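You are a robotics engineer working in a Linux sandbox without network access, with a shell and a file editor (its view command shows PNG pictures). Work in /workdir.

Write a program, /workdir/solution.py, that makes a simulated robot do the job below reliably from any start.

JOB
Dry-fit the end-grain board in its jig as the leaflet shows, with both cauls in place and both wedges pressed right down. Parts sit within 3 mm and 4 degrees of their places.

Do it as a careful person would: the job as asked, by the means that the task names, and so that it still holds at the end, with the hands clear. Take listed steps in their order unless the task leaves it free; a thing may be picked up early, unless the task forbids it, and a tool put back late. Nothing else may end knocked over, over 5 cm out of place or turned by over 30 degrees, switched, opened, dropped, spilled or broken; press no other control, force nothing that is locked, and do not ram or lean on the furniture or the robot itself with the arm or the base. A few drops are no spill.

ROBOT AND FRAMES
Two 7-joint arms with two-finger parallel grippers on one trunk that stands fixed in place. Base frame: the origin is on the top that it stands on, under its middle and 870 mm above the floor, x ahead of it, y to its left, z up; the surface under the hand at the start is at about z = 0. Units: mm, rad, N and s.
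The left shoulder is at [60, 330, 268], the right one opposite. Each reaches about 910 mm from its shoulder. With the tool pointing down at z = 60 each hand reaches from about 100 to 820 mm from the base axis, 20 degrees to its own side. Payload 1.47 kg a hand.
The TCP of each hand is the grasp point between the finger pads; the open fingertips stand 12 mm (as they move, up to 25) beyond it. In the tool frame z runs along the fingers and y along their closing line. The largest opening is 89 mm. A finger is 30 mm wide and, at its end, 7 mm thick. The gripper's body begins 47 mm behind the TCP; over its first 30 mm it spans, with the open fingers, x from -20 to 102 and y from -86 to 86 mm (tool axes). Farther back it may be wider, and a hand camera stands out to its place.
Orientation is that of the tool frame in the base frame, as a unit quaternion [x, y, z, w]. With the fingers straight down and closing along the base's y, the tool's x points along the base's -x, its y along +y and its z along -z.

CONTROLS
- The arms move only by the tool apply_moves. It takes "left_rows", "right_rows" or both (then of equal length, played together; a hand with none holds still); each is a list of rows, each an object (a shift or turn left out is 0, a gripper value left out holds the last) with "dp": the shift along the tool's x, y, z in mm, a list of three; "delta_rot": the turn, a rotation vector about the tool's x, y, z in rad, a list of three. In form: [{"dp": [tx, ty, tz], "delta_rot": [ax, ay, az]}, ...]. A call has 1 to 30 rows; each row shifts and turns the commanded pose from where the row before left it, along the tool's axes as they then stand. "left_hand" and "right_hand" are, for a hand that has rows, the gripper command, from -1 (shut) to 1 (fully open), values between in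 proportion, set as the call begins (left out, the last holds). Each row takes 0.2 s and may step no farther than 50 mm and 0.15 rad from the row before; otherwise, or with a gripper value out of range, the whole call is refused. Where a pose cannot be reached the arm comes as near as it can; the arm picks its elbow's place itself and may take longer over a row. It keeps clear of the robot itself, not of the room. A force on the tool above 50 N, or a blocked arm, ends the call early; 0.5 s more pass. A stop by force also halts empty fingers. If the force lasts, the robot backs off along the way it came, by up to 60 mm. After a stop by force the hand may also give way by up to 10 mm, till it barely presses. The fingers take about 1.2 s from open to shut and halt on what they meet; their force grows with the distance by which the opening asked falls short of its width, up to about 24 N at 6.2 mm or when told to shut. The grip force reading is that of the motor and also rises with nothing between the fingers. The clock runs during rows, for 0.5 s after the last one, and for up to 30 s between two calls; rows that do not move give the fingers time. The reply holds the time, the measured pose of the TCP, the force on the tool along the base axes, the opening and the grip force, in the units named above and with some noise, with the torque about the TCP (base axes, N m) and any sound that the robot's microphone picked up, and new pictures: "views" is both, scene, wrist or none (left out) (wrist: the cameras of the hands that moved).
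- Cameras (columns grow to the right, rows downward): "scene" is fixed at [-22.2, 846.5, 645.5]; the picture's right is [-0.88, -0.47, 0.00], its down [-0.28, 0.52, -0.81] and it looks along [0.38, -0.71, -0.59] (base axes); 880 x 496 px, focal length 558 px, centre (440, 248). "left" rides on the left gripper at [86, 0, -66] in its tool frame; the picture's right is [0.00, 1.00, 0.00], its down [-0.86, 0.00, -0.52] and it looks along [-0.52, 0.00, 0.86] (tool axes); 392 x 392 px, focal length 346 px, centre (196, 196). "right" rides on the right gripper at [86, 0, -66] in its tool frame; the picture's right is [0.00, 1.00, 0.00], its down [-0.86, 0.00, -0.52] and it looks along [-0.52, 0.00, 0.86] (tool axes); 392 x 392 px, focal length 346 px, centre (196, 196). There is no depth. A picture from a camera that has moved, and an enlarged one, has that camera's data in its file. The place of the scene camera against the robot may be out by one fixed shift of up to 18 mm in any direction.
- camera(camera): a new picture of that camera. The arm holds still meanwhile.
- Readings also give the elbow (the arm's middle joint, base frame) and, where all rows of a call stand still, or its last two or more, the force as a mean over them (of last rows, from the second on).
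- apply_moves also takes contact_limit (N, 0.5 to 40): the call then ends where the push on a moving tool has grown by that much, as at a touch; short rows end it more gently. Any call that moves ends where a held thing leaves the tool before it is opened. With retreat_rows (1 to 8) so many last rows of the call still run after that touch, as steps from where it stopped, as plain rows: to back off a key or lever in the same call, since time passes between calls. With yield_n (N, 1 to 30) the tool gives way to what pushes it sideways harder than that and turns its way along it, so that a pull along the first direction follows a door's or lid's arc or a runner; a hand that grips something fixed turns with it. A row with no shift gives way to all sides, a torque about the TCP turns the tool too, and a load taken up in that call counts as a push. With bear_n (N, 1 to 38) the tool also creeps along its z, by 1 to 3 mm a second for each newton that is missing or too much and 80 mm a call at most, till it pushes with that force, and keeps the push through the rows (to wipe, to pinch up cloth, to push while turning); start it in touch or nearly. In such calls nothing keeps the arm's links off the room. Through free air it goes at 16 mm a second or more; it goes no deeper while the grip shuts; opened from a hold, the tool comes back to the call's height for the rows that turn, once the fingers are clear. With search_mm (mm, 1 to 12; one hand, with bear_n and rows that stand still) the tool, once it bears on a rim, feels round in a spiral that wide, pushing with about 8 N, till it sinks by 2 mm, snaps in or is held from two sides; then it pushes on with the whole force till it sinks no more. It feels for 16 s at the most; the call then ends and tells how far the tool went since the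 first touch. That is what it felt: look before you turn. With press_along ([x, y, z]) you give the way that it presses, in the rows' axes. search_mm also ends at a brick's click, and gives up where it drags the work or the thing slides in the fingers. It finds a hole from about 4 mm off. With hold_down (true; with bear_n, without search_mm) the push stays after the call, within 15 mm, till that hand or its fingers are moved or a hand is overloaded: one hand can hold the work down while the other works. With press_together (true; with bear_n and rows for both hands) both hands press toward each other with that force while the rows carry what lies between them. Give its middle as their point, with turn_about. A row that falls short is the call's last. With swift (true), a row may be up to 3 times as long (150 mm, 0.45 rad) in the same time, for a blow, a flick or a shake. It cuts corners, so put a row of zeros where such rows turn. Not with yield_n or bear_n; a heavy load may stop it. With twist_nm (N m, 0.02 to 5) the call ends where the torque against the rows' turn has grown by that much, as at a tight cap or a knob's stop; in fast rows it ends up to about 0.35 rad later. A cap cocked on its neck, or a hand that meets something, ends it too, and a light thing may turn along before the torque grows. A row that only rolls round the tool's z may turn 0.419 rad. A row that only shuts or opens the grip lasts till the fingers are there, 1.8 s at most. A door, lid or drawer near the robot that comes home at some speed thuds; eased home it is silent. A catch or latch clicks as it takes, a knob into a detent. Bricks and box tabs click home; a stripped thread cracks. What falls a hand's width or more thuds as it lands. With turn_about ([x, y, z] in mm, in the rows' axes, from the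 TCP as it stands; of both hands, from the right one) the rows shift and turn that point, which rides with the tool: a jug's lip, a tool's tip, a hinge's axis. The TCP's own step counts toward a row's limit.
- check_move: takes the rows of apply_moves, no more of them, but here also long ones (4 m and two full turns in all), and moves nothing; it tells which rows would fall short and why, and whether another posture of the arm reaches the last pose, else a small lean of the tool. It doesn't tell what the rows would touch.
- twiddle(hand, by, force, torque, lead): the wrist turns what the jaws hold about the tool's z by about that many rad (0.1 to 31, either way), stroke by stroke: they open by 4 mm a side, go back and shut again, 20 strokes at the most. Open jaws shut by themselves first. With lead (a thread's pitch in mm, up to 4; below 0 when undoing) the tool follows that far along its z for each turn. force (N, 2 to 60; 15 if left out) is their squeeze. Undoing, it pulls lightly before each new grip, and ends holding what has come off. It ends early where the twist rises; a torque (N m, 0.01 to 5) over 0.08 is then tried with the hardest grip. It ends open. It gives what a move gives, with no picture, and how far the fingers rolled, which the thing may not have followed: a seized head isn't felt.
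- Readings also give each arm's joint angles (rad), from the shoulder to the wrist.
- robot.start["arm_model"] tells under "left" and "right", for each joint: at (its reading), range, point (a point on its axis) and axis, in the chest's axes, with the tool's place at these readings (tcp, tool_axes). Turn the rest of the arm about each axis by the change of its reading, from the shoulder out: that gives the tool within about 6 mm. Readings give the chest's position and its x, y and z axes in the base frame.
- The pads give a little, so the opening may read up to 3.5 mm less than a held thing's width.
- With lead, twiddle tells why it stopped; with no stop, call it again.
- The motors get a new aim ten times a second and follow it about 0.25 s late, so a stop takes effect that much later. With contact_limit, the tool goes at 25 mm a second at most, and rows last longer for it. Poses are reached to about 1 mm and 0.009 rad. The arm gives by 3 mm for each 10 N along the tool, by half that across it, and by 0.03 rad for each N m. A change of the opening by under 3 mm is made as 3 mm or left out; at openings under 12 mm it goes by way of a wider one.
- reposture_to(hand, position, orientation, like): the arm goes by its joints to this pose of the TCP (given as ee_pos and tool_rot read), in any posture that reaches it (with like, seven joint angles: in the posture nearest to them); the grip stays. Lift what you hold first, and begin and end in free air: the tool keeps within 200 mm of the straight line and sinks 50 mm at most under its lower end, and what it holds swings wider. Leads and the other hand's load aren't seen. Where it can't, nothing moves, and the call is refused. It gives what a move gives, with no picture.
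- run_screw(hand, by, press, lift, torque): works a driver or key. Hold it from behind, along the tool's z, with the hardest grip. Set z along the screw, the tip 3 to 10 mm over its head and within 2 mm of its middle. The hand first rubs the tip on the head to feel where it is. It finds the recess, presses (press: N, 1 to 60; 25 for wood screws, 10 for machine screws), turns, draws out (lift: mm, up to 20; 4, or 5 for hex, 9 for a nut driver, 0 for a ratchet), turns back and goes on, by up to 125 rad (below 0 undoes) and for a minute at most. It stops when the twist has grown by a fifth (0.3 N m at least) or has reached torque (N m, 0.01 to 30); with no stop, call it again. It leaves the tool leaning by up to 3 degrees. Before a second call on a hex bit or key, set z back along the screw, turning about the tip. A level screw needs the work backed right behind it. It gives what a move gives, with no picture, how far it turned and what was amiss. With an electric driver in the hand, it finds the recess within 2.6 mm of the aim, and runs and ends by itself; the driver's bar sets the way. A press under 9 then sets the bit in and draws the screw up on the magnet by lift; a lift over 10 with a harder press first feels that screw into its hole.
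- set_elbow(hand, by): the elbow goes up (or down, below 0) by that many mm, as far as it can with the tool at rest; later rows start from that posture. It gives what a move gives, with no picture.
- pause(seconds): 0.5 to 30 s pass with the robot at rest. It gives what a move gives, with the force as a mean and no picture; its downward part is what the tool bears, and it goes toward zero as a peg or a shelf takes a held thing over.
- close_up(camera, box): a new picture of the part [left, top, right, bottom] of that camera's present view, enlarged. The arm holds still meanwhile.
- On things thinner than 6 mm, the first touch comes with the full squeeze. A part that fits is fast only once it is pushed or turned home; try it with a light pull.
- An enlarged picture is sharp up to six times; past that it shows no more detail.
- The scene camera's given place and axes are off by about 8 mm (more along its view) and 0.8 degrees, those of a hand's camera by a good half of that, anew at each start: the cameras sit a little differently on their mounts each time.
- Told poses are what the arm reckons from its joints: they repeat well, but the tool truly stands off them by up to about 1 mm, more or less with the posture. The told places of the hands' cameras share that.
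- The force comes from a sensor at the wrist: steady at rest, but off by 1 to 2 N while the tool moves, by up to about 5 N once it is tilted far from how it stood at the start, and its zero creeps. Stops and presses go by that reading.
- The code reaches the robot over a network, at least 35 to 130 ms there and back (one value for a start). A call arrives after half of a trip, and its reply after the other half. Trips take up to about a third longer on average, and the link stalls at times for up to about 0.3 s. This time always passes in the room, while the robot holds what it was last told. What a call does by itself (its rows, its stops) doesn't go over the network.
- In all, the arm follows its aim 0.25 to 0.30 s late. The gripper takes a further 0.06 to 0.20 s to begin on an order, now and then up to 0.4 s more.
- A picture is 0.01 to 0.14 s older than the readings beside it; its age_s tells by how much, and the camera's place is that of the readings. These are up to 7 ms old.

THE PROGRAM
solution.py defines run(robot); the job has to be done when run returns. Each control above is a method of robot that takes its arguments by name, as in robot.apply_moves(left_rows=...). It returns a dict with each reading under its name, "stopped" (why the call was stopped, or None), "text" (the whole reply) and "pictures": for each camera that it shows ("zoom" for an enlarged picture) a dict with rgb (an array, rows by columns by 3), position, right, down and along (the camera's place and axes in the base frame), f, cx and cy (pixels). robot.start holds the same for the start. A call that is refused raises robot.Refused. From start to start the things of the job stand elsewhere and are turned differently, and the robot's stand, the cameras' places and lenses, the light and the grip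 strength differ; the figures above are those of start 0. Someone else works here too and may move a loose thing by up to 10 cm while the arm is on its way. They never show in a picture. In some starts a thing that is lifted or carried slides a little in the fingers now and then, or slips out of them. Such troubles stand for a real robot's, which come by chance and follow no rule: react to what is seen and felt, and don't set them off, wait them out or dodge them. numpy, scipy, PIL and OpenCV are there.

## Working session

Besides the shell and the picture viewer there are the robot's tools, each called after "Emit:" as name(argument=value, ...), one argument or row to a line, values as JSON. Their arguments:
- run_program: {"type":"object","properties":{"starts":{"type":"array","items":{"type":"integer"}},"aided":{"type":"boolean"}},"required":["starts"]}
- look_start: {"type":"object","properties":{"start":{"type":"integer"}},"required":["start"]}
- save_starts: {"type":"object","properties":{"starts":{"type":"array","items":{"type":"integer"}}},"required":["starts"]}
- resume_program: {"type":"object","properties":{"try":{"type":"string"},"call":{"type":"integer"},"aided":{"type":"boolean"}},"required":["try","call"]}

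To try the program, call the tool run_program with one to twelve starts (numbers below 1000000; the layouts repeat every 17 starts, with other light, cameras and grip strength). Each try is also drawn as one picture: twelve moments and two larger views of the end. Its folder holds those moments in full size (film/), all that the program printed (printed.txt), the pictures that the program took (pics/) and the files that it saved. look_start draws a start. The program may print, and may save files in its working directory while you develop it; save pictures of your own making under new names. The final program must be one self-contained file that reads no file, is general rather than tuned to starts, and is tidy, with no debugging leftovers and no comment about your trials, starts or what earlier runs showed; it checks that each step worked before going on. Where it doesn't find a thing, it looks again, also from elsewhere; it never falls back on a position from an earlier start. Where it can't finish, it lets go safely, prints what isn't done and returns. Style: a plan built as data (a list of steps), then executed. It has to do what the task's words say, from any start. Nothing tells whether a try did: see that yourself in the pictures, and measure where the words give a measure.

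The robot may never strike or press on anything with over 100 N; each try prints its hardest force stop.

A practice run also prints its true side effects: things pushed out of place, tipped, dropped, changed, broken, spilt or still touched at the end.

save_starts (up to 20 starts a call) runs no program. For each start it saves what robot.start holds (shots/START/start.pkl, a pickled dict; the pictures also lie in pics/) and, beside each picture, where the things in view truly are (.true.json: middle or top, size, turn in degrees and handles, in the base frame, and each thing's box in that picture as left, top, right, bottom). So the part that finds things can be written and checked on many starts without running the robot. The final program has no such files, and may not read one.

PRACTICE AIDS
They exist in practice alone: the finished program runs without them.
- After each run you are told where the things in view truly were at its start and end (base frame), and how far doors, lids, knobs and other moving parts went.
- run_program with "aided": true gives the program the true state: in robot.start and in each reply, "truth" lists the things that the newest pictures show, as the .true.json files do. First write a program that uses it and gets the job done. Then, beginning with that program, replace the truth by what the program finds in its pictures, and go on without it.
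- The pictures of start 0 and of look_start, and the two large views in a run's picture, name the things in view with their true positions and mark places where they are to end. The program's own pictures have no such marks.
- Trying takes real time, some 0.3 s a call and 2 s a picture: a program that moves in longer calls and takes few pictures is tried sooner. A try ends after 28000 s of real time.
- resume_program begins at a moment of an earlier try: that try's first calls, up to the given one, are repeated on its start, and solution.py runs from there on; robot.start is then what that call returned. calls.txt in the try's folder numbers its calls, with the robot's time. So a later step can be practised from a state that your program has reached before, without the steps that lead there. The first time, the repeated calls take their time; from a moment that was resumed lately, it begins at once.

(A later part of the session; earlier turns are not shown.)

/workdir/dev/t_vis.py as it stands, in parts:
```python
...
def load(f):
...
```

```bash
cd /workdir && cat src/b_vision.py
```

```text
# ---------------------------------------------------------------- pictures

# Each surface as (log red/green, log green/blue, log brightness) against the jig's floor:
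# its look in full light and its look in shade.
SHADES = {
    "purpleheart": ((0.25, -0.06, -0.7), (0.40, -0.05, -2.2)),
    "padauk": ((0.48, 0.10, -0.7), (0.74, 0.40, -2.3)),
    "maple": ((0.16, 0.25, -0.1), (0.18, 0.36, -1.5)),
    "cherry": ((0.36, 0.26, -0.5), (0.42, 0.47, -2.1)),
    "walnut": ((0.24, 0.16, -0.8), (0.32, 0.37, -2.3)),
    "caul": ((0.21, 0.78, -0.3), (0.23, 0.8, -1.8)),
    "wedge": ((-0.27, 0.26, -0.4), (-0.35, 0.48, -2.0)),
    "rail": ((-0.07, -0.09, -0.5), (-0.22, -0.22, -1.8)),
    "floor": ((0.0, 0.0, 0.2), (-0.01, -0.01, -0.9)),
    "mat": ((-0.05, 0.08, -0.2), (-0.04, 0.10, -1.5)),
    "black": ((0.03, 0.0, -1.3), (0.03, 0.0, -2.5)),
}
SHADE_LIMITS = np.float32([(-0.35, -1, -4), (1, 0.8, 1)])


def finger_reach(opening):
    """How far the fingertips stand beyond the TCP."""
    return float(np.interp(opening, (0, 18, 36, 48, 60, 75, 89),
                           (24.2, 25.1, 24.4, 23.2, 21.2, 17.3, 12.0)))


def finger_solids(opening):
    """The thin pad and the thicker back of each finger, in the tool's frame."""
    tip, half = finger_reach(opening), opening / 2
    finger = [box((-16, 16), (half, half + 7), (tip - 60, tip)),
              box((-16, 16), (half, half + 15), (tip - 60, tip - 8))]
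    return finger + [solid * (1, -1, 1) for solid in finger]


def sample(image, pixels):
    """The image's values at these pixels, and 0 outside it."""
    pixels = pixels.astype(np.float32)
    return cv2.remap(image, pixels[..., 0], pixels[..., 1], cv2.INTER_LINEAR)


def blurred(image, sigma):
    return cv2.GaussianBlur(image, (0, 0), sigma)


def inner(a, b):
    return np.einsum("...k,...k->...", a, b)


def camera_pose(picture):
    axes = np.column_stack([picture[name] for name in ("right", "down", "along")])
    return shift(*picture["position"]) @ turn(*Rotation.from_matrix(axes).as_rotvec())


class Lens:
    """What is known of a hand camera: its told mount, and how it differs from what is told."""

    def __init__(self, mount):
        self.mount = mount
        self.offset = np.eye(4)
        self.zoom = 1.0
        self.white = None


class View:
    """One picture of a hand camera."""

    def __init__(self, picture, lens, opening):
        self.lens, self.opening = lens, opening
        self.told = camera_pose(picture)
        self.tool = self.told @ inverse(lens.mount)
        self.focal = picture["f"]
        self.centre = np.array([picture["cx"], picture["cy"]]) - 0.5
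        self.rgb = np.asarray(picture["rgb"], np.float32)
        red, green, blue = cv2.split(blurred(np.log(self.rgb + 4), 0.9))
        self.shade = cv2.merge([red - green, green - blue, (red + green + blue) / 3])

    def project(self, points, pose=np.eye(4)):
        seen = moved(inverse(self.told @ self.lens.offset) @ pose, points)
        rays = seen[..., :2] / np.maximum(seen[..., 2:], 5.0)
        return rays * self.focal * self.lens.zoom + self.centre

    def scale(self, point):
        """Pixels to the millimetre at a point."""
        return self.focal / norm(point - place(self.told))

    def cover(self, solids, pose):
        mask = np.zeros(self.rgb.shape[:2], np.uint8)
        for solid in solids:
            corners = np.round(self.project(solid, pose)).astype(np.int32)
            cv2.fillConvexPoly(mask, cv2.convexHull(corners), 1)
        return mask

    @cached_property
    def clear(self):
        """1 where the picture shows something other than the hand's own fingers."""
        fingers = self.cover(finger_solids(self.opening), self.tool)
        fingers[[0, -1]] = fingers[:, [0, -1]] = 1
        return 1 - cv2.dilate(fingers, np.ones((7, 7), np.uint8)).astype(np.float32)

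    @cached_property
    def belief(self):
        """For each surface, how likely each pixel is to show it."""
        shade = np.clip(self.shade - self.lens.white, *SHADE_LIMITS)
        noise = 0.02 + 0.022 * np.maximum(-shade[..., 2], 0)
        weight = cv2.merge([1 / noise, 0.75 / noise, np.full_like(noise, 4)])
        likeness = {}
        for name, ends in SHADES.items():
            lit, dark = np.float32(ends)
            away, span = (shade - lit) * weight, (dark - lit) * weight
            miss = away - np.clip(inner(away, span) / inner(span, span), 0, 1)[..., None] * span
            likeness[name] = (1 + inner(miss, miss) / 4) ** -4
        total = sum(likeness.values()) + 1e-6
        belief = {name: value / total for name, value in likeness.items()}
        belief["maple"] *= 0.3 + 0.7 * self.grain()
        return belief

    def grain(self):
        """Near 1 on figured wood and near 0 on the bench, which has the colour of maple."""
        light = self.shade[..., 2]
        ripple = np.abs(blurred(light, 0.6) - blurred(light, 2.0))
        level = cv2.medianBlur(np.clip(ripple * 4000, 0, 255).astype(np.uint8), 9) / 4000
        return np.clip((level - 0.005) / 0.005, 0, 1).astype(np.float32)

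    def balance(self, mask):
        """Take these pixels as the camera's picture of the jig's floor."""
        self.lens.white = np.median(self.shade[mask], axis=0)
        self.__dict__.pop("belief", None)


# ---------------------------------------------------------------- fitting outlines

@dataclass
class Marks:
    """Points of a model's outline, and where a view shows an edge beside each of them."""
    view: View
    points: np.ndarray
    normals: np.ndarray
    pixels: np.ndarray
    weights: np.ndarray

    def misses(self, pose):
        return np.sum((self.view.project(self.points, pose) - self.pixels) * self.normals, axis=1)


def outline(view, solids, pose, per_edge):
    """Points on the outline that solids have in a view, with its outward directions."""
    corners = [view.project(solid, pose).astype(np.float32) for solid in solids]
    rings = [cv2.convexHull(flat, returnPoints=False).ravel() for flat in corners]
    sides = [flat[np.roll(ring, -1)] - flat[ring] for flat, ring in zip(corners, rings)]
    outward = [side[:, ::-1] * (1, -1) / (norm(side, axis=1)[:, None] + 1e-6) for side in sides]
    steps = np.linspace(0.12, 0.88, per_edge)[:, None, None]
    points, normals = [], []
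    for i, (solid, ring) in enumerate(zip(solids, rings)):
        long = norm(sides[i], axis=1) > 7
        spots = (solid[ring] * (1 - steps) + solid[np.roll(ring, -1)] * steps)[:, long].reshape(-1, 3)
        pixels = view.project(spots, pose)[:, None]
        bare = np.ones(len(spots), bool)
        for j in set(range(len(solids))) - {i}:
            bare &= np.sum((pixels - corners[j][rings[j]]) * outward[j], axis=2).max(axis=1) > 3
        points.append(spots[bare])
        normals.append(np.tile(outward[i][long], (per_edge, 1))[bare])
    return np.concatenate(points), np.concatenate(normals)


def find_marks(view, solids, pose, surface, reach, per_edge=10):
    """Look up to `reach` mm to either side of an outline for the place where a surface ends."""
    points, normals = outline(view, solids, pose, per_edge)
    pixels = view.project(points, pose)
    if len(points):
        keep = sample(view.clear, pixels[None])[0] > 0.99
        points, normals, pixels = points[keep], normals[keep], pixels[keep]
    if not len(points):
        return Marks(view, points, normals, pixels, np.zeros(0))
    span = max(3, round(reach * view.scale(moved(pose, points.mean(axis=0)))))
    along = np.arange(-span - 4, span + 4.1, 0.5)
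    lines = pixels[:, None] + along[:, None] * normals[:, None]
    step_filter = np.float32([[1] * 7 + [0] * 3 + [-1] * 7]) / 7
    step = cv2.filter2D(sample(view.belief[surface], lines), -1, step_filter)
    step = np.clip(step, 0, 0.5) * 2 * sample(view.clear, lines)
    change = norm(np.gradient(sample(view.shade, lines), axis=1) * (1, 0.8, 0.2), axis=2)
    change = cv2.GaussianBlur(change, (5, 1), 1.0)
    merit = (step * change * np.exp(-0.5 * (along / span) ** 2))[:, 7:-7]
    rows, best = np.arange(len(points)), merit[:, 1:-1].argmax(axis=1) + 1
    before, peak, after = (merit[rows, best + k] for k in (-1, 0, 1))
    fraction = np.clip(0.5 * (after - before) / np.maximum(2 * peak - before - after, 1e-6), -1, 1)
    offset = along[best + 7] + 0.5 * fraction
    weights = np.minimum(2 * step[rows, best + 7], 1) * np.minimum(peak / 0.004, 1)
    return Marks(view, points, normals, pixels + offset[:, None] * normals, weights)


def adjust(views, solids, surface, pose_of, spread, reaches, per_edge=10):
    """The numbers, each about as large as its spread, that lay an outline on the edges seen."""
    spread = np.asarray(spread, float)
    guess = np.zeros(len(spread))
    for reach in reaches:
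        pose = pose_of(guess * spread)
        found = [find_marks(view, solids, pose, surface, reach, per_edge) for view in views]
        trust = np.concatenate([marks.weights for marks in found])
        slack = np.concatenate([
            np.full(len(marks.weights), max(0.7, 0.25 * reach * marks.view.scale(place(pose))))
            for marks in found])

        def misses(numbers):
            trial = pose_of(numbers * spread)
            return np.concatenate([marks.misses(trial) for marks in found])

        miss = misses(guess)
        slope = np.column_stack([(misses(guess + 0.01 * unit) - miss) / 0.01
                                 for unit in np.eye(len(guess))])
        change = np.zeros(len(guess))
        for _ in range(4):
            weight = trust / (slack ** 2 + (miss + slope @ change) ** 2) / 4
            weighted = slope.T * weight
            change = -np.linalg.solve(weighted @ slope + np.eye(len(guess)), weighted @ miss + guess)
        guess += change
    return pose_of(guess * spread)


def agreement(views, solids, surface, pose):
    """From 0 to 1: how well the views bear out the colour and the outline of solids at a pose."""
    edges, fills = [], []
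    for view in views:
        marks = find_marks(view, solids, pose, surface, 3)
        inside = view.cover(solids, pose) * view.clear > 0
        if len(marks.weights) >= 12 and inside.any():
            slack = 1.0 + 0.5 * view.scale(place(pose))
            edges.append(np.mean(marks.weights * np.exp(-0.5 * (marks.misses(pose) / slack) ** 2)))
            fills.append(min(1.0, view.belief[surface][inside].mean() / 0.8))
    return float(np.mean(edges) * np.mean(fills)) if edges else 0.0


def plan_grid(centre, radius, pitch):
    steps = np.arange(-radius, radius + 1, pitch)
    return np.dstack(np.meshgrid(centre[0] + steps, centre[1] + steps))


def plan_map(views, surface, grid, heights):
    """Seen from above: how likely each spot is to be filled by a surface at all these heights."""
    total, count = 0.0, 0.0
    for view in views:
        layers = [view.project(np.dstack([grid, np.full(grid.shape[:2], z)])) for z in heights]
        shown = np.min([sample(view.clear, pixels) for pixels in layers], axis=0)
        total += shown * np.min([sample(view.belief[surface], pixels) for pixels in layers], axis=0)
        count += shown
    return total / np.maximum(count, 1)


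def stencil(solids, pose, pitch):
    """The footprint of solids on a grid that has the frame's origin at its middle."""
    flats = [moved(pose, solid)[:, :2] / pitch for solid in solids]
    half = int(np.abs(flats).max()) + 4
    mask = np.zeros((2 * half + 1, 2 * half + 1), np.float32)
    for flat in flats:
        cv2.fillConvexPoly(mask, cv2.convexHull(np.round(flat + half).astype(np.int32)), 1)
    return mask


def match(plan, mask):
    """How much fuller a map is within a footprint than just around it, for each of its spots."""
    rim = cv2.dilate(mask, np.ones((7, 7), np.uint8)) - mask
    kernel = mask / mask.sum() - 0.7 * rim / rim.sum()
    return cv2.filter2D(plan, -1, kernel, borderType=cv2.BORDER_CONSTANT)


# ---------------------------------------------------------------- finding the jig

def find_jig(view):
    """The jig's pose as one view shows it, or None. This also sets the camera's white."""
    red_green, green_blue, light = cv2.split(view.shade)
    pale = (np.abs(red_green) < 0.14) & (np.abs(green_blue) < 0.25) & (light > np.median(light))
    if not pale.any():
        return None
    view.balance(pale & (light >= np.median(light[pale])))
    grid = plan_grid(place(view.told), 300, 3)
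    plan = plan_map([view], "rail", grid, [JIG_FLOOR + 14])
    options = []
    for yaw in np.arange(0, math.tau, 0.06):
        turned = turn(z=yaw) @ inverse(shift(*JIG_MIDDLE))
        _, score, _, (column, row) = cv2.minMaxLoc(match(plan, stencil(JIG_RAILS, turned, 3)))
        options.append((score, shift(*grid[row, column], JIG_FLOOR) @ turned))
    score, rough = max(options, key=lambda option: option[0])
    floor = view.cover([box((20, 190), (20, 190), (0, 0))], rough) * view.clear > 0
    if score < 0.4 or not floor.any():
        return None
    view.balance(floor)
    return adjust([view], JIG_RAILS, "rail", lambda d: rough @ shift(d[0], d[1]) @ turn(z=d[2]),
                  (10, 10, 0.05), (10, 6, 3))


def calibrate(views, rough):
    """Fit a camera's mount and focal length to its views of the jig; gives the jig's pose."""
    lens = views[0].lens

    def pose_of(d):
        lens.offset, lens.zoom = twist(d[:6]), 1 + d[6]
        return rough @ shift(*d[7:10]) @ turn(z=d[10])

    spread = (6, 6, 10, 0.01, 0.01, 0.01, 0.002, 10, 10, 0.3, 0.03)
    return adjust(views, JIG_RAILS, "rail", pose_of, spread, (14, 10, 6, 3, 2, 2), per_edge=16)


# ---------------------------------------------------------------- finding parts

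@dataclass(eq=False)
class Part:
    kind: str
    pose: np.ndarray
    score: float = 1.0

    @property
    def solid(self):
        return moved(self.pose, SOLIDS[self.kind])

    @property
    def upright(self):
        return tilt(self.pose) < 0.12


def size_of(kind):
    return np.ptp(SOLIDS[kind], axis=0)


def likenesses(kind):
    """The turns that leave a part looking as it did."""
    corners = set(map(tuple, SOLIDS[kind].round(1)))
    turns = [turn(*vector) for vector in Rotation.create_group("O").as_rotvec()]
    return [t for t in turns if set(map(tuple, moved(t, SOLIDS[kind]).round(1))) == corners]


LIKENESSES = {kind: likenesses(kind) for kind in SOLIDS}


def rests(kind):
    """The ways in which a part can lie on a level top, the usual one first."""
    ways = [turn(), turn(x=QUARTER)]
    if kind == "wedge":
        ways += [turn(x=-QUARTER), turn(y=QUARTER), turn(x=math.pi)]
    elif kind in ("maple", "cherry"):
        ways.append(turn(y=QUARTER))
    return ways


def fit_part(views, kind, rough, spread, reaches, axes=np.eye(4)):
    """Fit a part near a rough pose. It shifts and turns about its middle, along these axes."""
    frame = shift(*place(rough)) @ attitude(axes)
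    rest = inverse(frame) @ rough
    pose = adjust(views, [SOLIDS[kind]], kind, lambda d: frame @ twist(d) @ rest, spread, reaches)
    return Part(kind, pose, agreement(views, [SOLIDS[kind]], kind, pose))


def best_of(parts):
    return max(parts, key=lambda part: part.score)


def levelled(part, ground):
    """The pose of a part if it stands upright where it is, on a top of this height."""
    x, y, _ = place(part.pose)
    return shift(x, y, ground + size_of(part.kind)[2] / 2) @ turn(z=bearing(part.pose[:, 0]))


def righted(part):
    """The same part, with the pose among its likenesses that has its top most nearly up."""
    poses = [part.pose @ like for like in LIKENESSES[part.kind]]
    return Part(part.kind, max(poses, key=lambda pose: round(pose[2, 2], 3)), part.score)


def fit_upright(views, part, ground, reaches):
    """Fit a part as standing upright on a top of this height; a wedge either way round."""
    poses = [levelled(part, ground) @ turn(z=yaw)
             for yaw in ((0, math.pi) if part.kind == "wedge" else (0,))]
    return best_of(fit_part(views, part.kind, pose, (10, 10, 0, 0, 0, 0.25), reaches) for pose in poses)


def rough_pose(views, kind, spot, rest, ground):
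    """Where near a spot the footprint of a part that lies in a given way fits best."""
    grid = plan_grid(spot, size_of(kind)[0] / 2 + 40, 2)
    near = (norm(grid - spot[:2], axis=2) < 24).astype(np.uint8)
    height = np.ptp(moved(rest, SOLIDS[kind])[:, 2])
    plan = plan_map(views, kind, grid, (ground + height / 4, ground + height))
    options = []
    for yaw in np.arange(0, math.pi, math.pi / 36):
        scores = match(plan, stencil([SOLIDS[kind]], turn(z=yaw) @ rest, 2))
        _, score, _, (column, row) = cv2.minMaxLoc(scores, near)
        options.append((score, shift(*grid[row, column], ground + height / 2) @ turn(z=yaw)))
    return max(options, key=lambda option: option[0])[1]


def identify(views, kind, spot, ground):
    """The part that best explains a patch of its colour at a spot, however it may lie there."""
    rough = rough_pose(views, kind, spot, turn(), ground)
    usual = fit_upright(views, Part(kind, rough), ground, (8, 6, 4, 3, 2))
    if usual.score > 0.88:
        return usual
    found = []
    for rest in rests(kind):
        rough = rough_pose(views, kind, spot, rest, ground)
        for yaw, rise in itertools.product(range(4 if kind == "wedge" else 1), (0, 22)):
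            found.append(fit_part(views, kind, rough @ shift(z=rise) @ turn(z=yaw * QUARTER) @ rest,
                                  (10, 10, 14, 0.3, 0.3, 0.3), (10, 8, 6, 4, 3, 2)))
    other = righted(best_of(found))
    return usual if usual.score > other.score - 0.1 else other


def find_parts(views, kind, centre, radius, ground_at, known=()):
    """All parts of a kind that the views show around a centre, apart from the known solids."""
    grid = plan_grid(centre, radius, 2)
    plan = plan_map(views, kind, grid, [MAT_TOP + 22])

    def wipe(solid):
        corners = np.round((solid[:, :2] - grid[0, 0]) / 2).astype(np.int32)
        cv2.fillConvexPoly(plan, cv2.convexHull(corners), 0)
        cv2.polylines(plan, [cv2.convexHull(corners)], True, 0, 5)

    for solid in known:
        wipe(solid)
    masks = [stencil([SOLIDS[kind]], turn(z=yaw), 2) for yaw in np.arange(0, math.pi, math.pi / 18)]
    parts = []
    for _ in range(8):
        scores = np.max([match(plan, mask) for mask in masks], axis=0)
        _, score, _, (column, row) = cv2.minMaxLoc(scores)
        if score < 0.25:
            break
        spot = grid[row, column]
        part = identify(views, kind, spot, ground_at(spot))
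        fresh = all(norm(place(part.pose) - solid.mean(axis=0)) > 14
                    for solid in [*known, *(other.solid for other in parts)])
        if part.score > 0.45 and fresh:
            parts.append(part)
        wipe(part.solid)
        wipe(moved(shift(*spot), brick(16, 16, 0)))
    return parts
```

```bash
cd /workdir && cat dev/base.py dev/collect.py dev/ed.py dev/mont.py dev/draw.py; ls dev runs
```

```text
import math, pickle
import numpy as np, cv2
from scipy.spatial.transform import Rotation as Rot

def down(yaw=0.0, lean=0.0):
    R0=np.diag([-1.,1,-1])
    return Rot.from_euler('z',yaw).as_matrix()@R0@Rot.from_euler('y',lean).as_matrix()

class Rig:
    def __init__(s,robot):
        s.r=robot; s.last=robot.start; s.log=[]
    def pose(s,h):
        return np.array(s.last[h+'_ee_pos'],float), Rot.from_quat(s.last[h+'_tool_rot']).as_matrix()
    def rows(s,h,pts,step=40,turn=0.14):
        p,R=s.pose(h); out=[]
        for q,Q in pts:
            q=np.array(q,float)
            rv=Rot.from_matrix(R.T@Q).as_rotvec()
            n=max(1,math.ceil(np.linalg.norm(q-p)/step),math.ceil(np.linalg.norm(rv)/turn))
            d=(q-p)/n
            for i in range(n):
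                out.append({'dp':(R.T@d).tolist(),'delta_rot':(rv/n).tolist()})
                R=R@Rot.from_rotvec(rv/n).as_matrix()
            p=q
        return out
    def go(s,h,*pts,step=40,**kw):
        rows=s.rows(h,pts,step)
        for i in range(0,len(rows),30):
            s.last=s.r.apply_moves(**{h+'_rows':rows[i:i+30]},**kw)
            if s.last['stopped']: print('STOP',s.last['stopped']); break
        p,R=s.pose(h)
        print(h,'at',p,'err',np.round(p-pts[-1][0],1),np.round(Rot.from_matrix(R.T@pts[-1][1]).as_rotvec(),3),s.last[h+'_joint angles'],s.last['t'])
        return s.last
    def snap(s,cam,box=None):
        rep=s.r.camera(camera=cam) if box is None else s.r.close_up(camera=cam,box=box)
        s.log.append((cam,box,rep))
        return rep
    def save(s):
        pickle.dump(s.log,open('log.pkl','wb'))
def proj(pic,P):
    d=np.atleast_2d(P)-pic['position']
    z=d@pic['along']
    return np.c_[pic['cx']+pic['f']*(d@pic['right'])/z, pic['cy']+pic['f']*(d@pic['down'])/z]
def zoom_at(g,cam,P,size):
    pic=g.snap(cam)['pictures'][cam]
    for p,sz in zip(P,size):
        u,v=proj(pic,np.array(p,float))[0]
        r=max(33,pic['f']*sz/2/np.linalg.norm(np.array(p)-pic['position']))
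        u=min(max(u,r),392-r); v=min(max(v,r),392-r)
        g.snap(cam,[int(u-r),int(v-r),int(u+r),int(v+r)])
def aim(P,dist,yaw,lean):
    R=down(yaw,lean)
    al=R@np.array([-0.517,0,0.856])
    return np.array(P,float)-al*dist-R@np.array([86.4,0,-65.3]),R
def touch(g,h,d,lim=3):
    p,R=g.pose(h)
    rows=g.rows(h,[(p+np.array(d),R)],step=2)
    g.last=g.r.apply_moves(**{h+'_rows':rows},contact_limit=lim)
    print('touch',g.last['stopped'],g.last[h+'_ee_pos'],g.last[h+'_force'],g.last['t'])
    g.last=g.r.pause(seconds=0.5)
    print('   then',g.last[h+'_ee_pos'],g.last[h+'_force'],g.last[h+'_grip_width'])
import math, pickle
import numpy as np, cv2
from scipy.spatial.transform import Rotation as Rot

def down(yaw=0.0, lean=0.0):
    R0=np.diag([-1.,1,-1])
    return Rot.from_euler('z',yaw).as_matrix()@R0@Rot.from_euler('y',lean).as_matrix()

class Rig:
    def __init__(s,robot):
        s.r=robot; s.last=robot.start; s.log=[]
    def pose(s,h):
        return np.array(s.last[h+'_ee_pos'],float), Rot.from_quat(s.last[h+'_tool_rot']).as_matrix()
    def rows(s,h,pts,step=40,turn=0.14):
        p,R=s.pose(h); out=[]
        for q,Q in pts:
            q=np.array(q,float)
            rv=Rot.from_matrix(R.T@Q).as_rotvec()
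            n=max(1,math.ceil(np.linalg.norm(q-p)/step),math.ceil(np.linalg.norm(rv)/turn))
            d=(q-p)/n
            for i in range(n):
                out.append({'dp':(R.T@d).tolist(),'delta_rot':(rv/n).tolist()})
                R=R@Rot.from_rotvec(rv/n).as_matrix()
            p=q
        return out
    def go(s,h,*pts,step=40,**kw):
        rows=s.rows(h,pts,step)
        for i in range(0,len(rows),30):
            s.last=s.r.apply_moves(**{h+'_rows':rows[i:i+30]},**kw)
            if s.last['stopped']: print('STOP',s.last['stopped']); break
        p,R=s.pose(h)
        print(h,'at',p,'err',np.round(p-pts[-1][0],1),np.round(Rot.from_matrix(R.T@pts[-1][1]).as_rotvec(),3),s.last[h+'_joint angles'],s.last['t'])
        return s.last
    def snap(s,cam,box=None):
        rep=s.r.camera(camera=cam) if box is None else s.r.close_up(camera=cam,box=box)
        s.log.append((cam,box,rep))
        return rep
    def save(s):
        pickle.dump(s.log,open('log.pkl','wb'))
def proj(pic,P):
    d=np.atleast_2d(P)-pic['position']
    z=d@pic['along']
    return np.c_[pic['cx']+pic['f']*(d@pic['right'])/z, pic['cy']+pic['f']*(d@pic['down'])/z]
def zoom_at(g,cam,P,size):
    pic=g.snap(cam)['pictures'][cam]
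    for p,sz in zip(P,size):
        u,v=proj(pic,np.array(p,float))[0]
        r=max(33,pic['f']*sz/2/np.linalg.norm(np.array(p)-pic['position']))
        u=min(max(u,r),392-r); v=min(max(v,r),392-r)
        g.snap(cam,[int(u-r),int(v-r),int(u+r),int(v+r)])
def aim(P,dist,yaw,lean):
    R=down(yaw,lean)
    al=R@np.array([-0.517,0,0.856])
    return np.array(P,float)-al*dist-R@np.array([86.4,0,-65.3]),R
def touch(g,h,d,lim=3):
    p,R=g.pose(h)
    rows=g.rows(h,[(p+np.array(d),R)],step=2)
    g.last=g.r.apply_moves(**{h+'_rows':rows},contact_limit=lim)
    print('touch',g.last['stopped'],g.last[h+'_ee_pos'],g.last[h+'_force'],g.last['t'])
    g.last=g.r.pause(seconds=0.5)
    print('   then',g.last[h+'_ee_pos'],g.last[h+'_force'],g.last[h+'_grip_width'])
def run(robot):
    import builtins,time
    t0=time.time()
    g=Rig(robot)
    T=robot.start['truth']
    ys=[t['centre'][1] for t in T if 'caul' in t['name']]
    cy=round((ys[0]+275)/50+0.3)*50-30
    def go(h,*pts):
        rows=g.rows(h,pts,45)+[{}]
        for i in range(0,len(rows),30):
            g.last=robot.apply_moves(**{h+'_rows':rows[i:i+30]})
        p,R=g.pose(h); e=np.linalg.norm(p-pts[-1][0]); a=Rot.from_matrix(R.T@pts[-1][1]).magnitude()
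        if e>2 or a>.02 or g.last['stopped']: print('SHORT',h,pts[-1][0],e,a,g.last['stopped'])
        g.joints.append((h,p,g.last[h+'_joint angles'],g.last[h+'_elbow']))
    g.joints=[]
    for h,s in (('left',1),('right',-1)):
        p,R=g.pose(h); j7=g.last[h+'_joint angles'][6]
        way=s if j7<0 else -s
        go(h,([p[0]-30,p[1],350],R),([330,s*380,350],down(way*1.57)),([330,s*430,300],down(way*3.14)))
    for h,s in (('left',1),('right',-1)):
        for P,d,yaw,lean in (([310,cy+s*290,20],470,180,0.45),([310,cy+s*290,20],450,90,0.2),([310,0,20],480,90,0.545),([310,cy,20],380,10,0.1),([310,cy,20],380,170,0.35),([310,cy,20],300,260,0.1)):
            go(h,aim(P,d,s*math.radians(yaw),lean)); g.snap(h)
        go(h,aim([220,cy+20,20],190,s*3.14,0)); g.snap(h)
        seen=set()
        for t in T:
            c=t['centre']
            if (c[1]-cy)*s>0 and (t['name'] not in seen or 'wedge' in t['name']) and ('block' in t['name'] or 'caul' in t['name'] or 'wedge' in t['name']):
                seen.add(t['name'])
                rad=math.atan2(c[1]-s*330,c[0]-60); r=math.hypot(c[1]-s*330,c[0]-60)
                yaw=math.radians(t['yaw']+(90 if 'wedge' in t['name'] else 0))
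                yaw=rad+np.pi+((yaw-rad+np.pi/2)%np.pi-np.pi/2)
                if r<180: yaw=rad+np.pi
                R=down(yaw,-0.3 if r<180 else 0)
                go(h,([300,c[1],150],down(np.pi)),(np.array([c[0],c[1],48 if c[2]<30 else 66])-R[:,2]*55,R)); g.snap(h)
        if h=='right':
            go(h,([300,cy-100,200],down(-1.57)),aim([497,cy-60,48],260,0,-0.4)); g.snap(h,[96,96,296,296])
        else: go(h,([330,s*430,300],down(3.14)))
    pickle.dump((robot.start,g.log,g.joints),open('log.pkl','wb'))
    print(time.time()-t0)
def sub(path,old,new):
    s=open(path).read(); assert s.count(old)==1,(s.count(old),old); open(path,'w').write(s.replace(old,new))
def between(path,a,b,new):
    s=open(path).read(); i=s.index(a); j=s.index(b,i+1) if b else len(s); open(path,'w').write(s[:i]+new+s[j:])
import sys,cv2,numpy as np
# mont.py out cols scale rot files...
out,cols,scale,rot=sys.argv[1],int(sys.argv[2]),float(sys.argv[3]),int(sys.argv[4])
ims=[cv2.imread(f) for f in sys.argv[5:]]
ims=[cv2.resize(i,None,fx=scale,fy=scale,interpolation=cv2.INTER_CUBIC if scale>1 else cv2.INTER_AREA) for i in ims]
if rot: ims=[i[::-1,::-1].copy() for i in ims]
h=max(i.shape[0] for i in ims); w=max(i.shape[1] for i in ims)
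rows=(len(ims)+cols-1)//cols
M=np.zeros((rows*h,cols*w,3),np.uint8)
for k,i in enumerate(ims):
    M[k//cols*h:k//cols*h+i.shape[0],k%cols*w:k%cols*w+i.shape[1]]=i
cv2.imwrite(out,M)
from sol import *
def tile(v,kind,pose,size=330,reach=3,belief=False,solids=None,fill=1.5):
    solids=solids or [SOLIDS[kind]]
    q=v.project(np.concatenate(solids),pose).clip(0,392); c=(q.min(0)+q.max(0))/2; S=size/(np.ptp(q,axis=0).max()*fill+1)
    M=np.array([[S,0,size/2-S*c[0]],[0,S,size/2-S*c[1]]])
    src=(255*(v.rgb[...,::-1]/255)**.7).astype(np.uint8) if not belief else cv2.cvtColor((v.belief[kind]*255).astype(np.uint8),cv2.COLOR_GRAY2BGR)
    im=cv2.warpAffine(src,M,(size,size),flags=cv2.INTER_CUBIC)
    T=lambda p:((p-c)*S+size/2)
    for s in solids: cv2.polylines(im,[cv2.convexHull((T(v.project(s,pose))*16).astype(np.int32))],True,(255,255,0),1,cv2.LINE_AA,4)
    m=find_marks(v,solids,pose,kind,reach)
    for p,w in zip(m.pixels,m.weights): cv2.circle(im,tuple(T(p).round().astype(int)),2,(0,int(255*w),int(255*(1-w))),-1)
    return im
dev:
S.pkl
ba.pkl
ba.py
base.py
col.pkl
col.py
collect.py
draw.py
ed.py
mont.py
ortho.py
sol.py
t1.py
t_close.py
t_col.py
t_vis.py

runs:
002_start13
003_start2
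004_start2
005_start2
006_start2
007_start0
007_start15
008_start1
008_start10
008_start11
008_start12
008_start14
008_start3
008_start4
008_start5
008_start6
008_start7
008_start8
008_start9
```

View /workdir/start0/pics/000_scene.png

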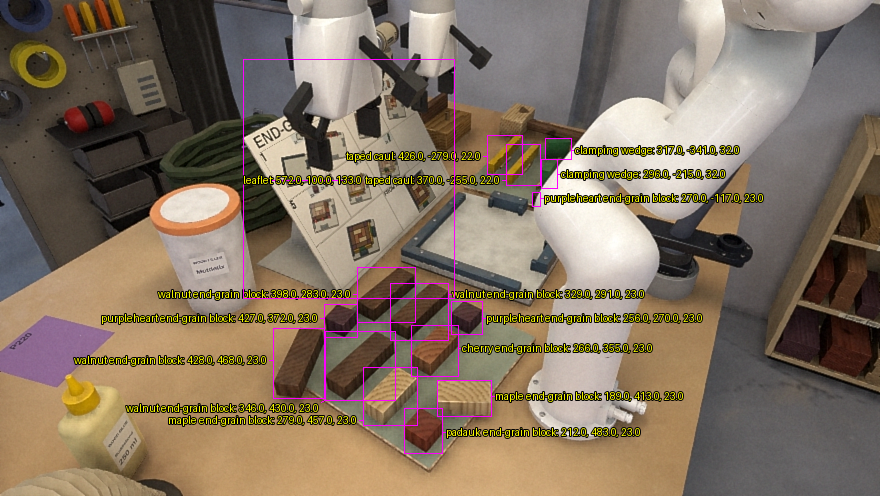

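```bash
cd /workdir && ls shots shots/0 shots/0/pics runs/008_start1 runs/008_start1/pics | head -120; cat dev/t_vis.py dev/t_close.py dev/t_col.py; python3 - <<'E'
import pickle
s=pickle.load(open('runs/008_start1/log.pkl','rb'))[0]
for t in s['truth']: print(t)
print(s.keys())
print(s['arm_model'])
E
```

```text
runs/008_start1:
calls.txt
film
film.png
log.pkl
parts.pkl
pics
printed.txt
solution.py

runs/008_start1/pics:
000_left.json
000_left.png
000_right.json
000_right.png
000_scene.json
000_scene.png
006_left.json
006_left.png
009_left.json
009_left.png
011_left.json
011_left.png
014_left.json
014_left.png
017_left.json
017_left.png
019_left.json
019_left.png
022_left.json
022_left.png
024_left.json
024_left.png
027_left.json
027_left.png
029_left.json
029_left.png
032_left.json
032_left.png
034_left.json
034_left.png
038_right.json
038_right.png
041_right.json
041_right.png
043_right.json
043_right.png
046_right.json
046_right.png
049_right.json
049_right.png
051_right.json
051_right.png
054_right.json
054_right.png
056_right.json
056_right.png
059_right.json
059_right.png
061_right.json
061_right.png
064_right.json
064_right.png
067_zoom.json
067_zoom.png

shots:
0
1
10
11
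12
13
14
15
16
2
3
4
5
6
7
8
9

shots/0:
pics
start.pkl

shots/0/pics:
000_left.json
000_left.png
000_left.true.json
000_right.json
000_right.png
000_right.true.json
000_scene.json
000_scene.png
000_scene.true.json
import sys,pickle,glob,time; sys.path.insert(0,'dev')
from sol import *
cv2.setNumThreads(1)
np.set_printoptions(suppress=True,linewidth=200)
def load(f):
    st,log,j=pickle.load(open(f,'rb')); out={}
    for h in ('left','right'):
        tool=shift(*st[h+'_ee_pos'])@turn(*Rotation.from_quat(st[h+'_tool_rot']).as_rotvec())
        lens=Lens(inverse(tool)@camera_pose(st['pictures'][h]))
        V=[View(x[2]['pictures'][h],lens,89) for x in log if x[0]==h and x[1] is None]
        rough=find_jig(V[2]); jig=calibrate(V[2:7],rough)
        out[h]=V,jig
    return st,out
def one(f):
    t0=time.time(); st,out=load(f); s=f.split('/')[1][9:]; txt=''
    parts=[]
    for h,sg in (('left',1),('right',-1)):
        V,jig=out[h]; L=V[0].lens
        if 'cal' in sys.argv: txt+=f"{s} {h[0]} {place(jig).round(1)} {math.degrees(wrapped(bearing(jig[:,0])-math.pi)):.2f} {place(L.offset).round(1)} {np.degrees(rotation_vector(L.offset)).round(2)} {L.zoom:.4f} {[round(agreement([v],JIG_RAILS,'rail',jig),2) for v in V[2:7]]}\n"; continue
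        c=moved(jig,JIG_MIDDLE)+[0,sg*300,0]
        for k in SOLIDS: parts+=find_parts(V[:2],k,c,230,lambda s:9)
    if 'cal' in sys.argv: return txt[:-1]
    errs=[]
    for t in st['truth']:
        k=[k for k in SOLIDS if k in t['name']]
        if not k: continue
        p=min((p for p in parts if p.kind==k[0]),key=lambda p:norm(place(p.pose)-t['centre']))
        per={'wedge':360,'purpleheart':90,'padauk':90}.get(k[0],180)
        dy=wrapped(math.degrees(bearing(p.pose[:,0]))-t['yaw']+(90 if k[0]=='wedge' else 0),per)
        e=norm(place(p.pose)-t['centre']); errs.append(e)
        if e>3 or abs(dy)>4: txt+=f"\n   BAD {k[0]} {t['centre']} {place(p.pose).round(1)} dy {dy:.0f} tilt {math.degrees(tilt(p.pose)):.0f} sc {p.score:.2f}"
    pickle.dump(parts,open(f.replace('log.pkl','parts.pkl'),'wb'))
    return f"{s} {time.time()-t0:.0f}s e{np.mean(errs):.1f} "+' '.join(k[:3]+':'+','.join('%d%s'%(p.score*100,'' if p.upright else 'T') for p in parts if p.kind==k) for k in SOLIDS)+txt
if __name__=='__main__':
    from multiprocessing import Pool
    with Pool(2) as P:
        for r in P.imap(one,sorted(glob.glob('runs/00[78]_*/log.pkl'))): print(r)
from t_col import *
from multiprocessing import Pool
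def one(f):
    st,out=load(f); parts=truth_parts(st['truth']); R=[]; rng=np.random.default_rng(1)
    for h in out:
        for v in out[h][0][7:]:
            tgt=moved(v.tool,[0,0,80]); p=min(parts,key=lambda p:norm(place(p.pose)-tgt))
            if norm(place(p.pose)-tgt)>20: continue
            rough=Part(p.kind,p.pose@shift(*rng.normal(0,3,2))@turn(z=rng.normal(0,.05)))
            q=fit_upright([v],rough,9,(10,7,5,3,2))
            side=fit_part([v],p.kind,shift(z=(size_of(p.kind)[1]-size_of(p.kind)[2])/2)@q.pose@turn(x=QUARTER) if p.kind!='wedge' else q.pose@turn(z=math.pi),(10,10,0,0,0,.25),(10,7,5,3,2))
            d=inverse(attitude(v.tool))[:3,:3]@(place(q.pose)-place(p.pose))
            R.append((p.kind,f.split('/')[1][9:],h,d[0],d[1],math.degrees(wrapped(bearing(q.pose[:,0])-bearing(p.pose[:,0]))),q.score,side.score))
    return R
if __name__=='__main__':
    with Pool(2) as P: R=sum(P.map(one,sorted(glob.glob('runs/00[78]_*/log.pkl'))),[])
    for k in SOLIDS:
        X=np.array([r[3:] for r in R if r[0]==k and r[6]>.4]); print('%12s'%k,len(X),X.mean(0).round(2),X.std(0).round(2),X[:,3].min().round(2),(X[:,3]-X[:,4]).min().round(2))
    for r in R:
        if r[6]<.75 or max(map(abs,r[3:5]))>2: print(r[:3],np.round(r[3:],2))
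from t_vis import *
def truth_parts(T):
    out=[]
    for t in T:
        k=[k for k in SOLIDS if k in t['name']]
        if k and not t['tilt']: out.append(Part(k[0],shift(*t['centre'])@turn(z=math.radians(t['yaw']-(90 if k[0]=='wedge' else 0)))))
    return out
if __name__=='__main__':
  S={}
  rng=np.random.default_rng(0)
  for f in sorted(glob.glob('runs/00[78]_*/log.pkl')):
    if 'start15' in f: continue
    st,out=load(f); parts=truth_parts(st['truth'])
    for h in out:
        V,jig=out[h]
        for i,v in enumerate(V):
            def add(n,m):
                X=(v.shade-v.lens.white)[(m>0)&(v.clear>0)]
                if len(X): S.setdefault(n,[]).append(X[rng.choice(len(X),min(len(X),60),replace=False)])
            k=5 if i<7 else 11; K=np.ones((k,k),np.uint8)
            ps=[p for p in parts if moved(inverse(v.told),p.solid)[:,2].min()>30]
            cov=[v.cover([p.solid],np.eye(4)) for p in ps]; tot=np.sum(cov,0)
            for p,c in zip(ps,cov):
                top=v.cover([p.solid[1::2]],np.eye(4)); only=((tot==1)&(c>0)).astype(np.uint8)
                add(p.kind,cv2.erode(top*only,K)); add(p.kind+'/s',cv2.erode(only,K)*(1-top))
            if 2<=i<7:
                add('rail',cv2.erode(v.cover(JIG_RAILS,jig),K)); add('floor',v.cover([box((10,195),(10,195),(0,0))],jig))
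            sg=1 if h=='left' else -1
            c=moved(jig,JIG_MIDDLE)
            if h=='left' and (i<2): add('mat',cv2.erode((v.cover([box((200,420),(c[1]+200,c[1]+400),(9,9))],np.eye(4))*(tot==0)).astype(np.uint8),K))
  S={k:np.concatenate(v) for k,v in S.items()}; pickle.dump(S,open('dev/S.pkl','wb'))
  for k in sorted(S):
    X=S[k]; o=np.argsort(X[:,2]); line='%14s'%k
    for a,b in ((0.9,1),(0.35,0.65),(0,0.1)):
        Y=X[o[int(a*len(o)):int(b*len(o))]]; m=np.median(Y,0); sd=1.48*np.median(np.abs(Y-m),0)
        line+=' | %5.2f %5.2f %5.2f ±%.3f %.3f'%(*m,*sd[:2])
    print(line)
{'name': 'purpleheart end-grain block', 'centre': [180.0, 74.0, 23.0], 'size': [36.0, 36.0, 28.0], 'yaw': 25.0, 'tilt': 0, 'foot_top_z': [9.0, 37.0]}
{'name': 'walnut end-grain block', 'centre': [440.0, 335.0, 23.0], 'size': [108.0, 36.0, 28.0], 'yaw': 15.0, 'tilt': 0, 'foot_top_z': [9.0, 37.0]}
{'name': 'purpleheart end-grain block', 'centre': [179.0, -266.0, 23.0], 'size': [36.0, 36.0, 28.0], 'yaw': -166.0, 'tilt': 0, 'foot_top_z': [9.0, 37.0]}
{'name': 'walnut end-grain block', 'centre': [350.0, 275.0, 23.0], 'size': [108.0, 36.0, 28.0], 'yaw': -90.0, 'tilt': 0, 'foot_top_z': [9.0, 37.0]}
{'name': 'maple end-grain block', 'centre': [280.0, 293.0, 23.0], 'size': [72.0, 36.0, 28.0], 'yaw': -90.0, 'tilt': 0, 'foot_top_z': [9.0, 37.0]}
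{'name': 'cherry end-grain block', 'centre': [280.0, 190.0, 23.0], 'size': [72.0, 36.0, 28.0], 'yaw': -90.0, 'tilt': 0, 'foot_top_z': [9.0, 37.0]}
{'name': 'padauk end-grain block', 'centre': [433.0, 258.0, 23.0], 'size': [36.0, 36.0, 28.0], 'yaw': -45.0, 'tilt': 0, 'foot_top_z': [9.0, 37.0]}
{'name': 'cherry end-grain block', 'centre': [207.0, -395.0, 23.0], 'size': [72.0, 36.0, 28.0], 'yaw': -127.0, 'tilt': 0, 'foot_top_z': [9.0, 37.0]}
{'name': 'maple end-grain block', 'centre': [211.0, 150.0, 23.0], 'size': [72.0, 36.0, 28.0], 'yaw': 121.0, 'tilt': 0, 'foot_top_z': [9.0, 37.0]}
{'name': 'walnut end-grain block', 'centre': [397.0, 189.0, 23.0], 'size': [108.0, 36.0, 28.0], 'yaw': 1.0, 'tilt': 0, 'foot_top_z': [9.0, 37.0]}
{'name': 'purpleheart end-grain block', 'centre': [280.0, 105.0, 23.0], 'size': [36.0, 36.0, 28.0], 'yaw': -90.0, 'tilt': 0, 'foot_top_z': [9.0, 37.0]}
{'name': 'walnut end-grain block', 'centre': [193.0, 261.0, 23.0], 'size': [108.0, 36.0, 28.0], 'yaw': -139.0, 'tilt': 0, 'foot_top_z': [9.0, 37.0]}
{'name': 'purpleheart end-grain block', 'centre': [211.0, -468.0, 23.0], 'size': [36.0, 36.0, 28.0], 'yaw': -87.0, 'tilt': 0, 'foot_top_z': [9.0, 37.0]}
{'name': 'taped caul', 'centre': [368.0, -394.0, 22.0], 'size': [168.0, 16.0, 26.0], 'yaw': -87.0, 'tilt': 0, 'foot_top_z': [9.0, 35.0]}
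{'name': 'clamping wedge', 'centre': [308.0, -301.0, 32.0], 'size': [20.0, 54.0, 46.0], 'yaw': -114.0, 'tilt': 0, 'foot_top_z': [9.0, 55.0]}
{'name': 'taped caul', 'centre': [423.0, -391.0, 22.0], 'size': [168.0, 16.0, 26.0], 'yaw': -87.0, 'tilt': 0, 'foot_top_z': [9.0, 35.0]}
dict_keys(['stopped', 'text', 't', 'left_ee_pos', 'left_tool_rot', 'left_force', 'left_torque', 'left_grip_width', 'left_grip_force', 'left_joint angles', 'left_elbow', 'right_ee_pos', 'right_tool_rot', 'right_force', 'right_torque', 'right_grip_width', 'right_grip_force', 'right_joint angles', 'right_elbow', 'chest position', 'chest axes', 'truth', 'pictures', 'arm_model'])
{'left': {'at': [0.71052, -0.14765, -0.20944, 2.0258, -0.03107, 1.25786, -2.62829], 'range': [[-3.05433, 3.05433], [-2.02458, 2.05949], [-3.05433, 3.05433], [-0.05236, 3.15905], [-3.05433, 3.05433], [-1.65806, 3.10669], [-3.05433, 3.05433]], 'point': [[60.0, 330.0, 0.0], [60.0, 330.0, 0.0], [27.3, 358.1, 289.9], [73.0, 333.2, 297.4], [378.9, 163.7, 266.5], [378.9, 163.7, 266.5], [445.3, 126.2, 169.7]], 'axis': [[0.0, 0.0, -1.0], [0.6522, 0.758, 0.0], [0.1115, -0.0959, -0.9891], [0.4821, 0.8756, -0.0306], [-0.8295, 0.4674, 0.3056], [0.4906, 0.8714, -0.001], [-0.0016, 0.002, 1.0]], 'slides': [False, False, False, False, False, False, False], 'tcp': [445.5, 125.9, 19.9], 'tool_axes': [[-1.0, -0.0005, -0.0016], [-0.0005, 1.0, -0.002], [0.0016, -0.002, -1.0]]}, 'right': {'at': [1.04441, -0.44925, -0.38432, 2.11621, -0.16773, 1.44793, -2.42548], 'range': [[-3.05433, 3.05433], [-2.02458, 2.05949], [-3.05433, 3.05433], [-0.05236, 3.15905], [-3.05433, 3.05433], [-1.65806, 3.10669], [-3.05433, 3.05433]], 'point': [[60.0, -330.0, 0.0], [60.0, -330.0, 0.0], [-3.9, -440.0, 264.0], [35.1, -412.0, 285.1], [307.1, -192.4, 318.8], [307.1, -192.4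, 318.8], [364.6, -142.8, 221.7]], 'axis': [[0.0, 0.0, 1.0], [-0.8646, 0.5024, 0.0], [-0.2181, -0.3754, 0.9008], [-0.6319, 0.7578, 0.1628], [0.749, 0.651, -0.1232], [-0.6563, 0.7545, -0.0029], [0.0014, -0.0026, -1.0]], 'slides': [False, False, False, False, False, False, False], 'tcp': [364.8, -143.2, 71.9], 'tool_axes': [[-1.0, 0.0003, -0.0014], [0.0003, 1.0, -0.0026], [0.0014, -0.0026, -1.0]]}}
```

```bash
cd /workdir && R=runs/008_start1/pics; python3 dev/mont.py pics/m.png 3 1.3 0 $R/006_left.png $R/038_right.png $R/017_left.png $R/061_right.png $R/064_right.png $R/067_zoom.png; ls pics runs/002_start13/pics runs/003_start2/pics | head -100; cat runs/008_start1/calls.txt | head -20
```

```text
pics:
m.jpg
m.png
m2.jpg
ov0.png
ov1.png
ov2.png

runs/002_start13/pics:
000_left.json
000_left.png
000_right.json
000_right.png
000_scene.json
000_scene.png

runs/003_start2/pics:
000_left.json
000_left.png
000_right.json
000_right.png
000_scene.json
000_scene.png
003_scene.json
003_scene.png
004_zoom.json
004_zoom.png
005_zoom.json
005_zoom.png
006_zoom.json
006_zoom.png
008_right.json
008_right.png
009_zoom.json
009_zoom.png
010_zoom.json
010_zoom.png
011_zoom.json
011_zoom.png
012_zoom.json
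012_zoom.png
015_right.json
015_right.png
016_zoom.json
016_zoom.png
018_right.json
018_right.png
019_zoom.json
019_zoom.png
021_left.json
021_left.png
022_zoom.json
022_zoom.png
1 6.0 s apply_moves
2 12.0 s apply_moves
3 14.4 s apply_moves
4 14.6 s camera
5 17.9 s apply_moves
6 18.1 s camera
7 19.6 s apply_moves
8 19.7 s camera
9 23.0 s apply_moves
10 23.2 s camera
11 28.1 s apply_moves
12 28.2 s camera
13 31.5 s apply_moves
14 31.6 s camera
15 34.6 s apply_moves
16 34.8 s camera
17 37.5 s apply_moves
18 37.6 s camera
19 40.7 s apply_moves
20 40.9 s camera
```

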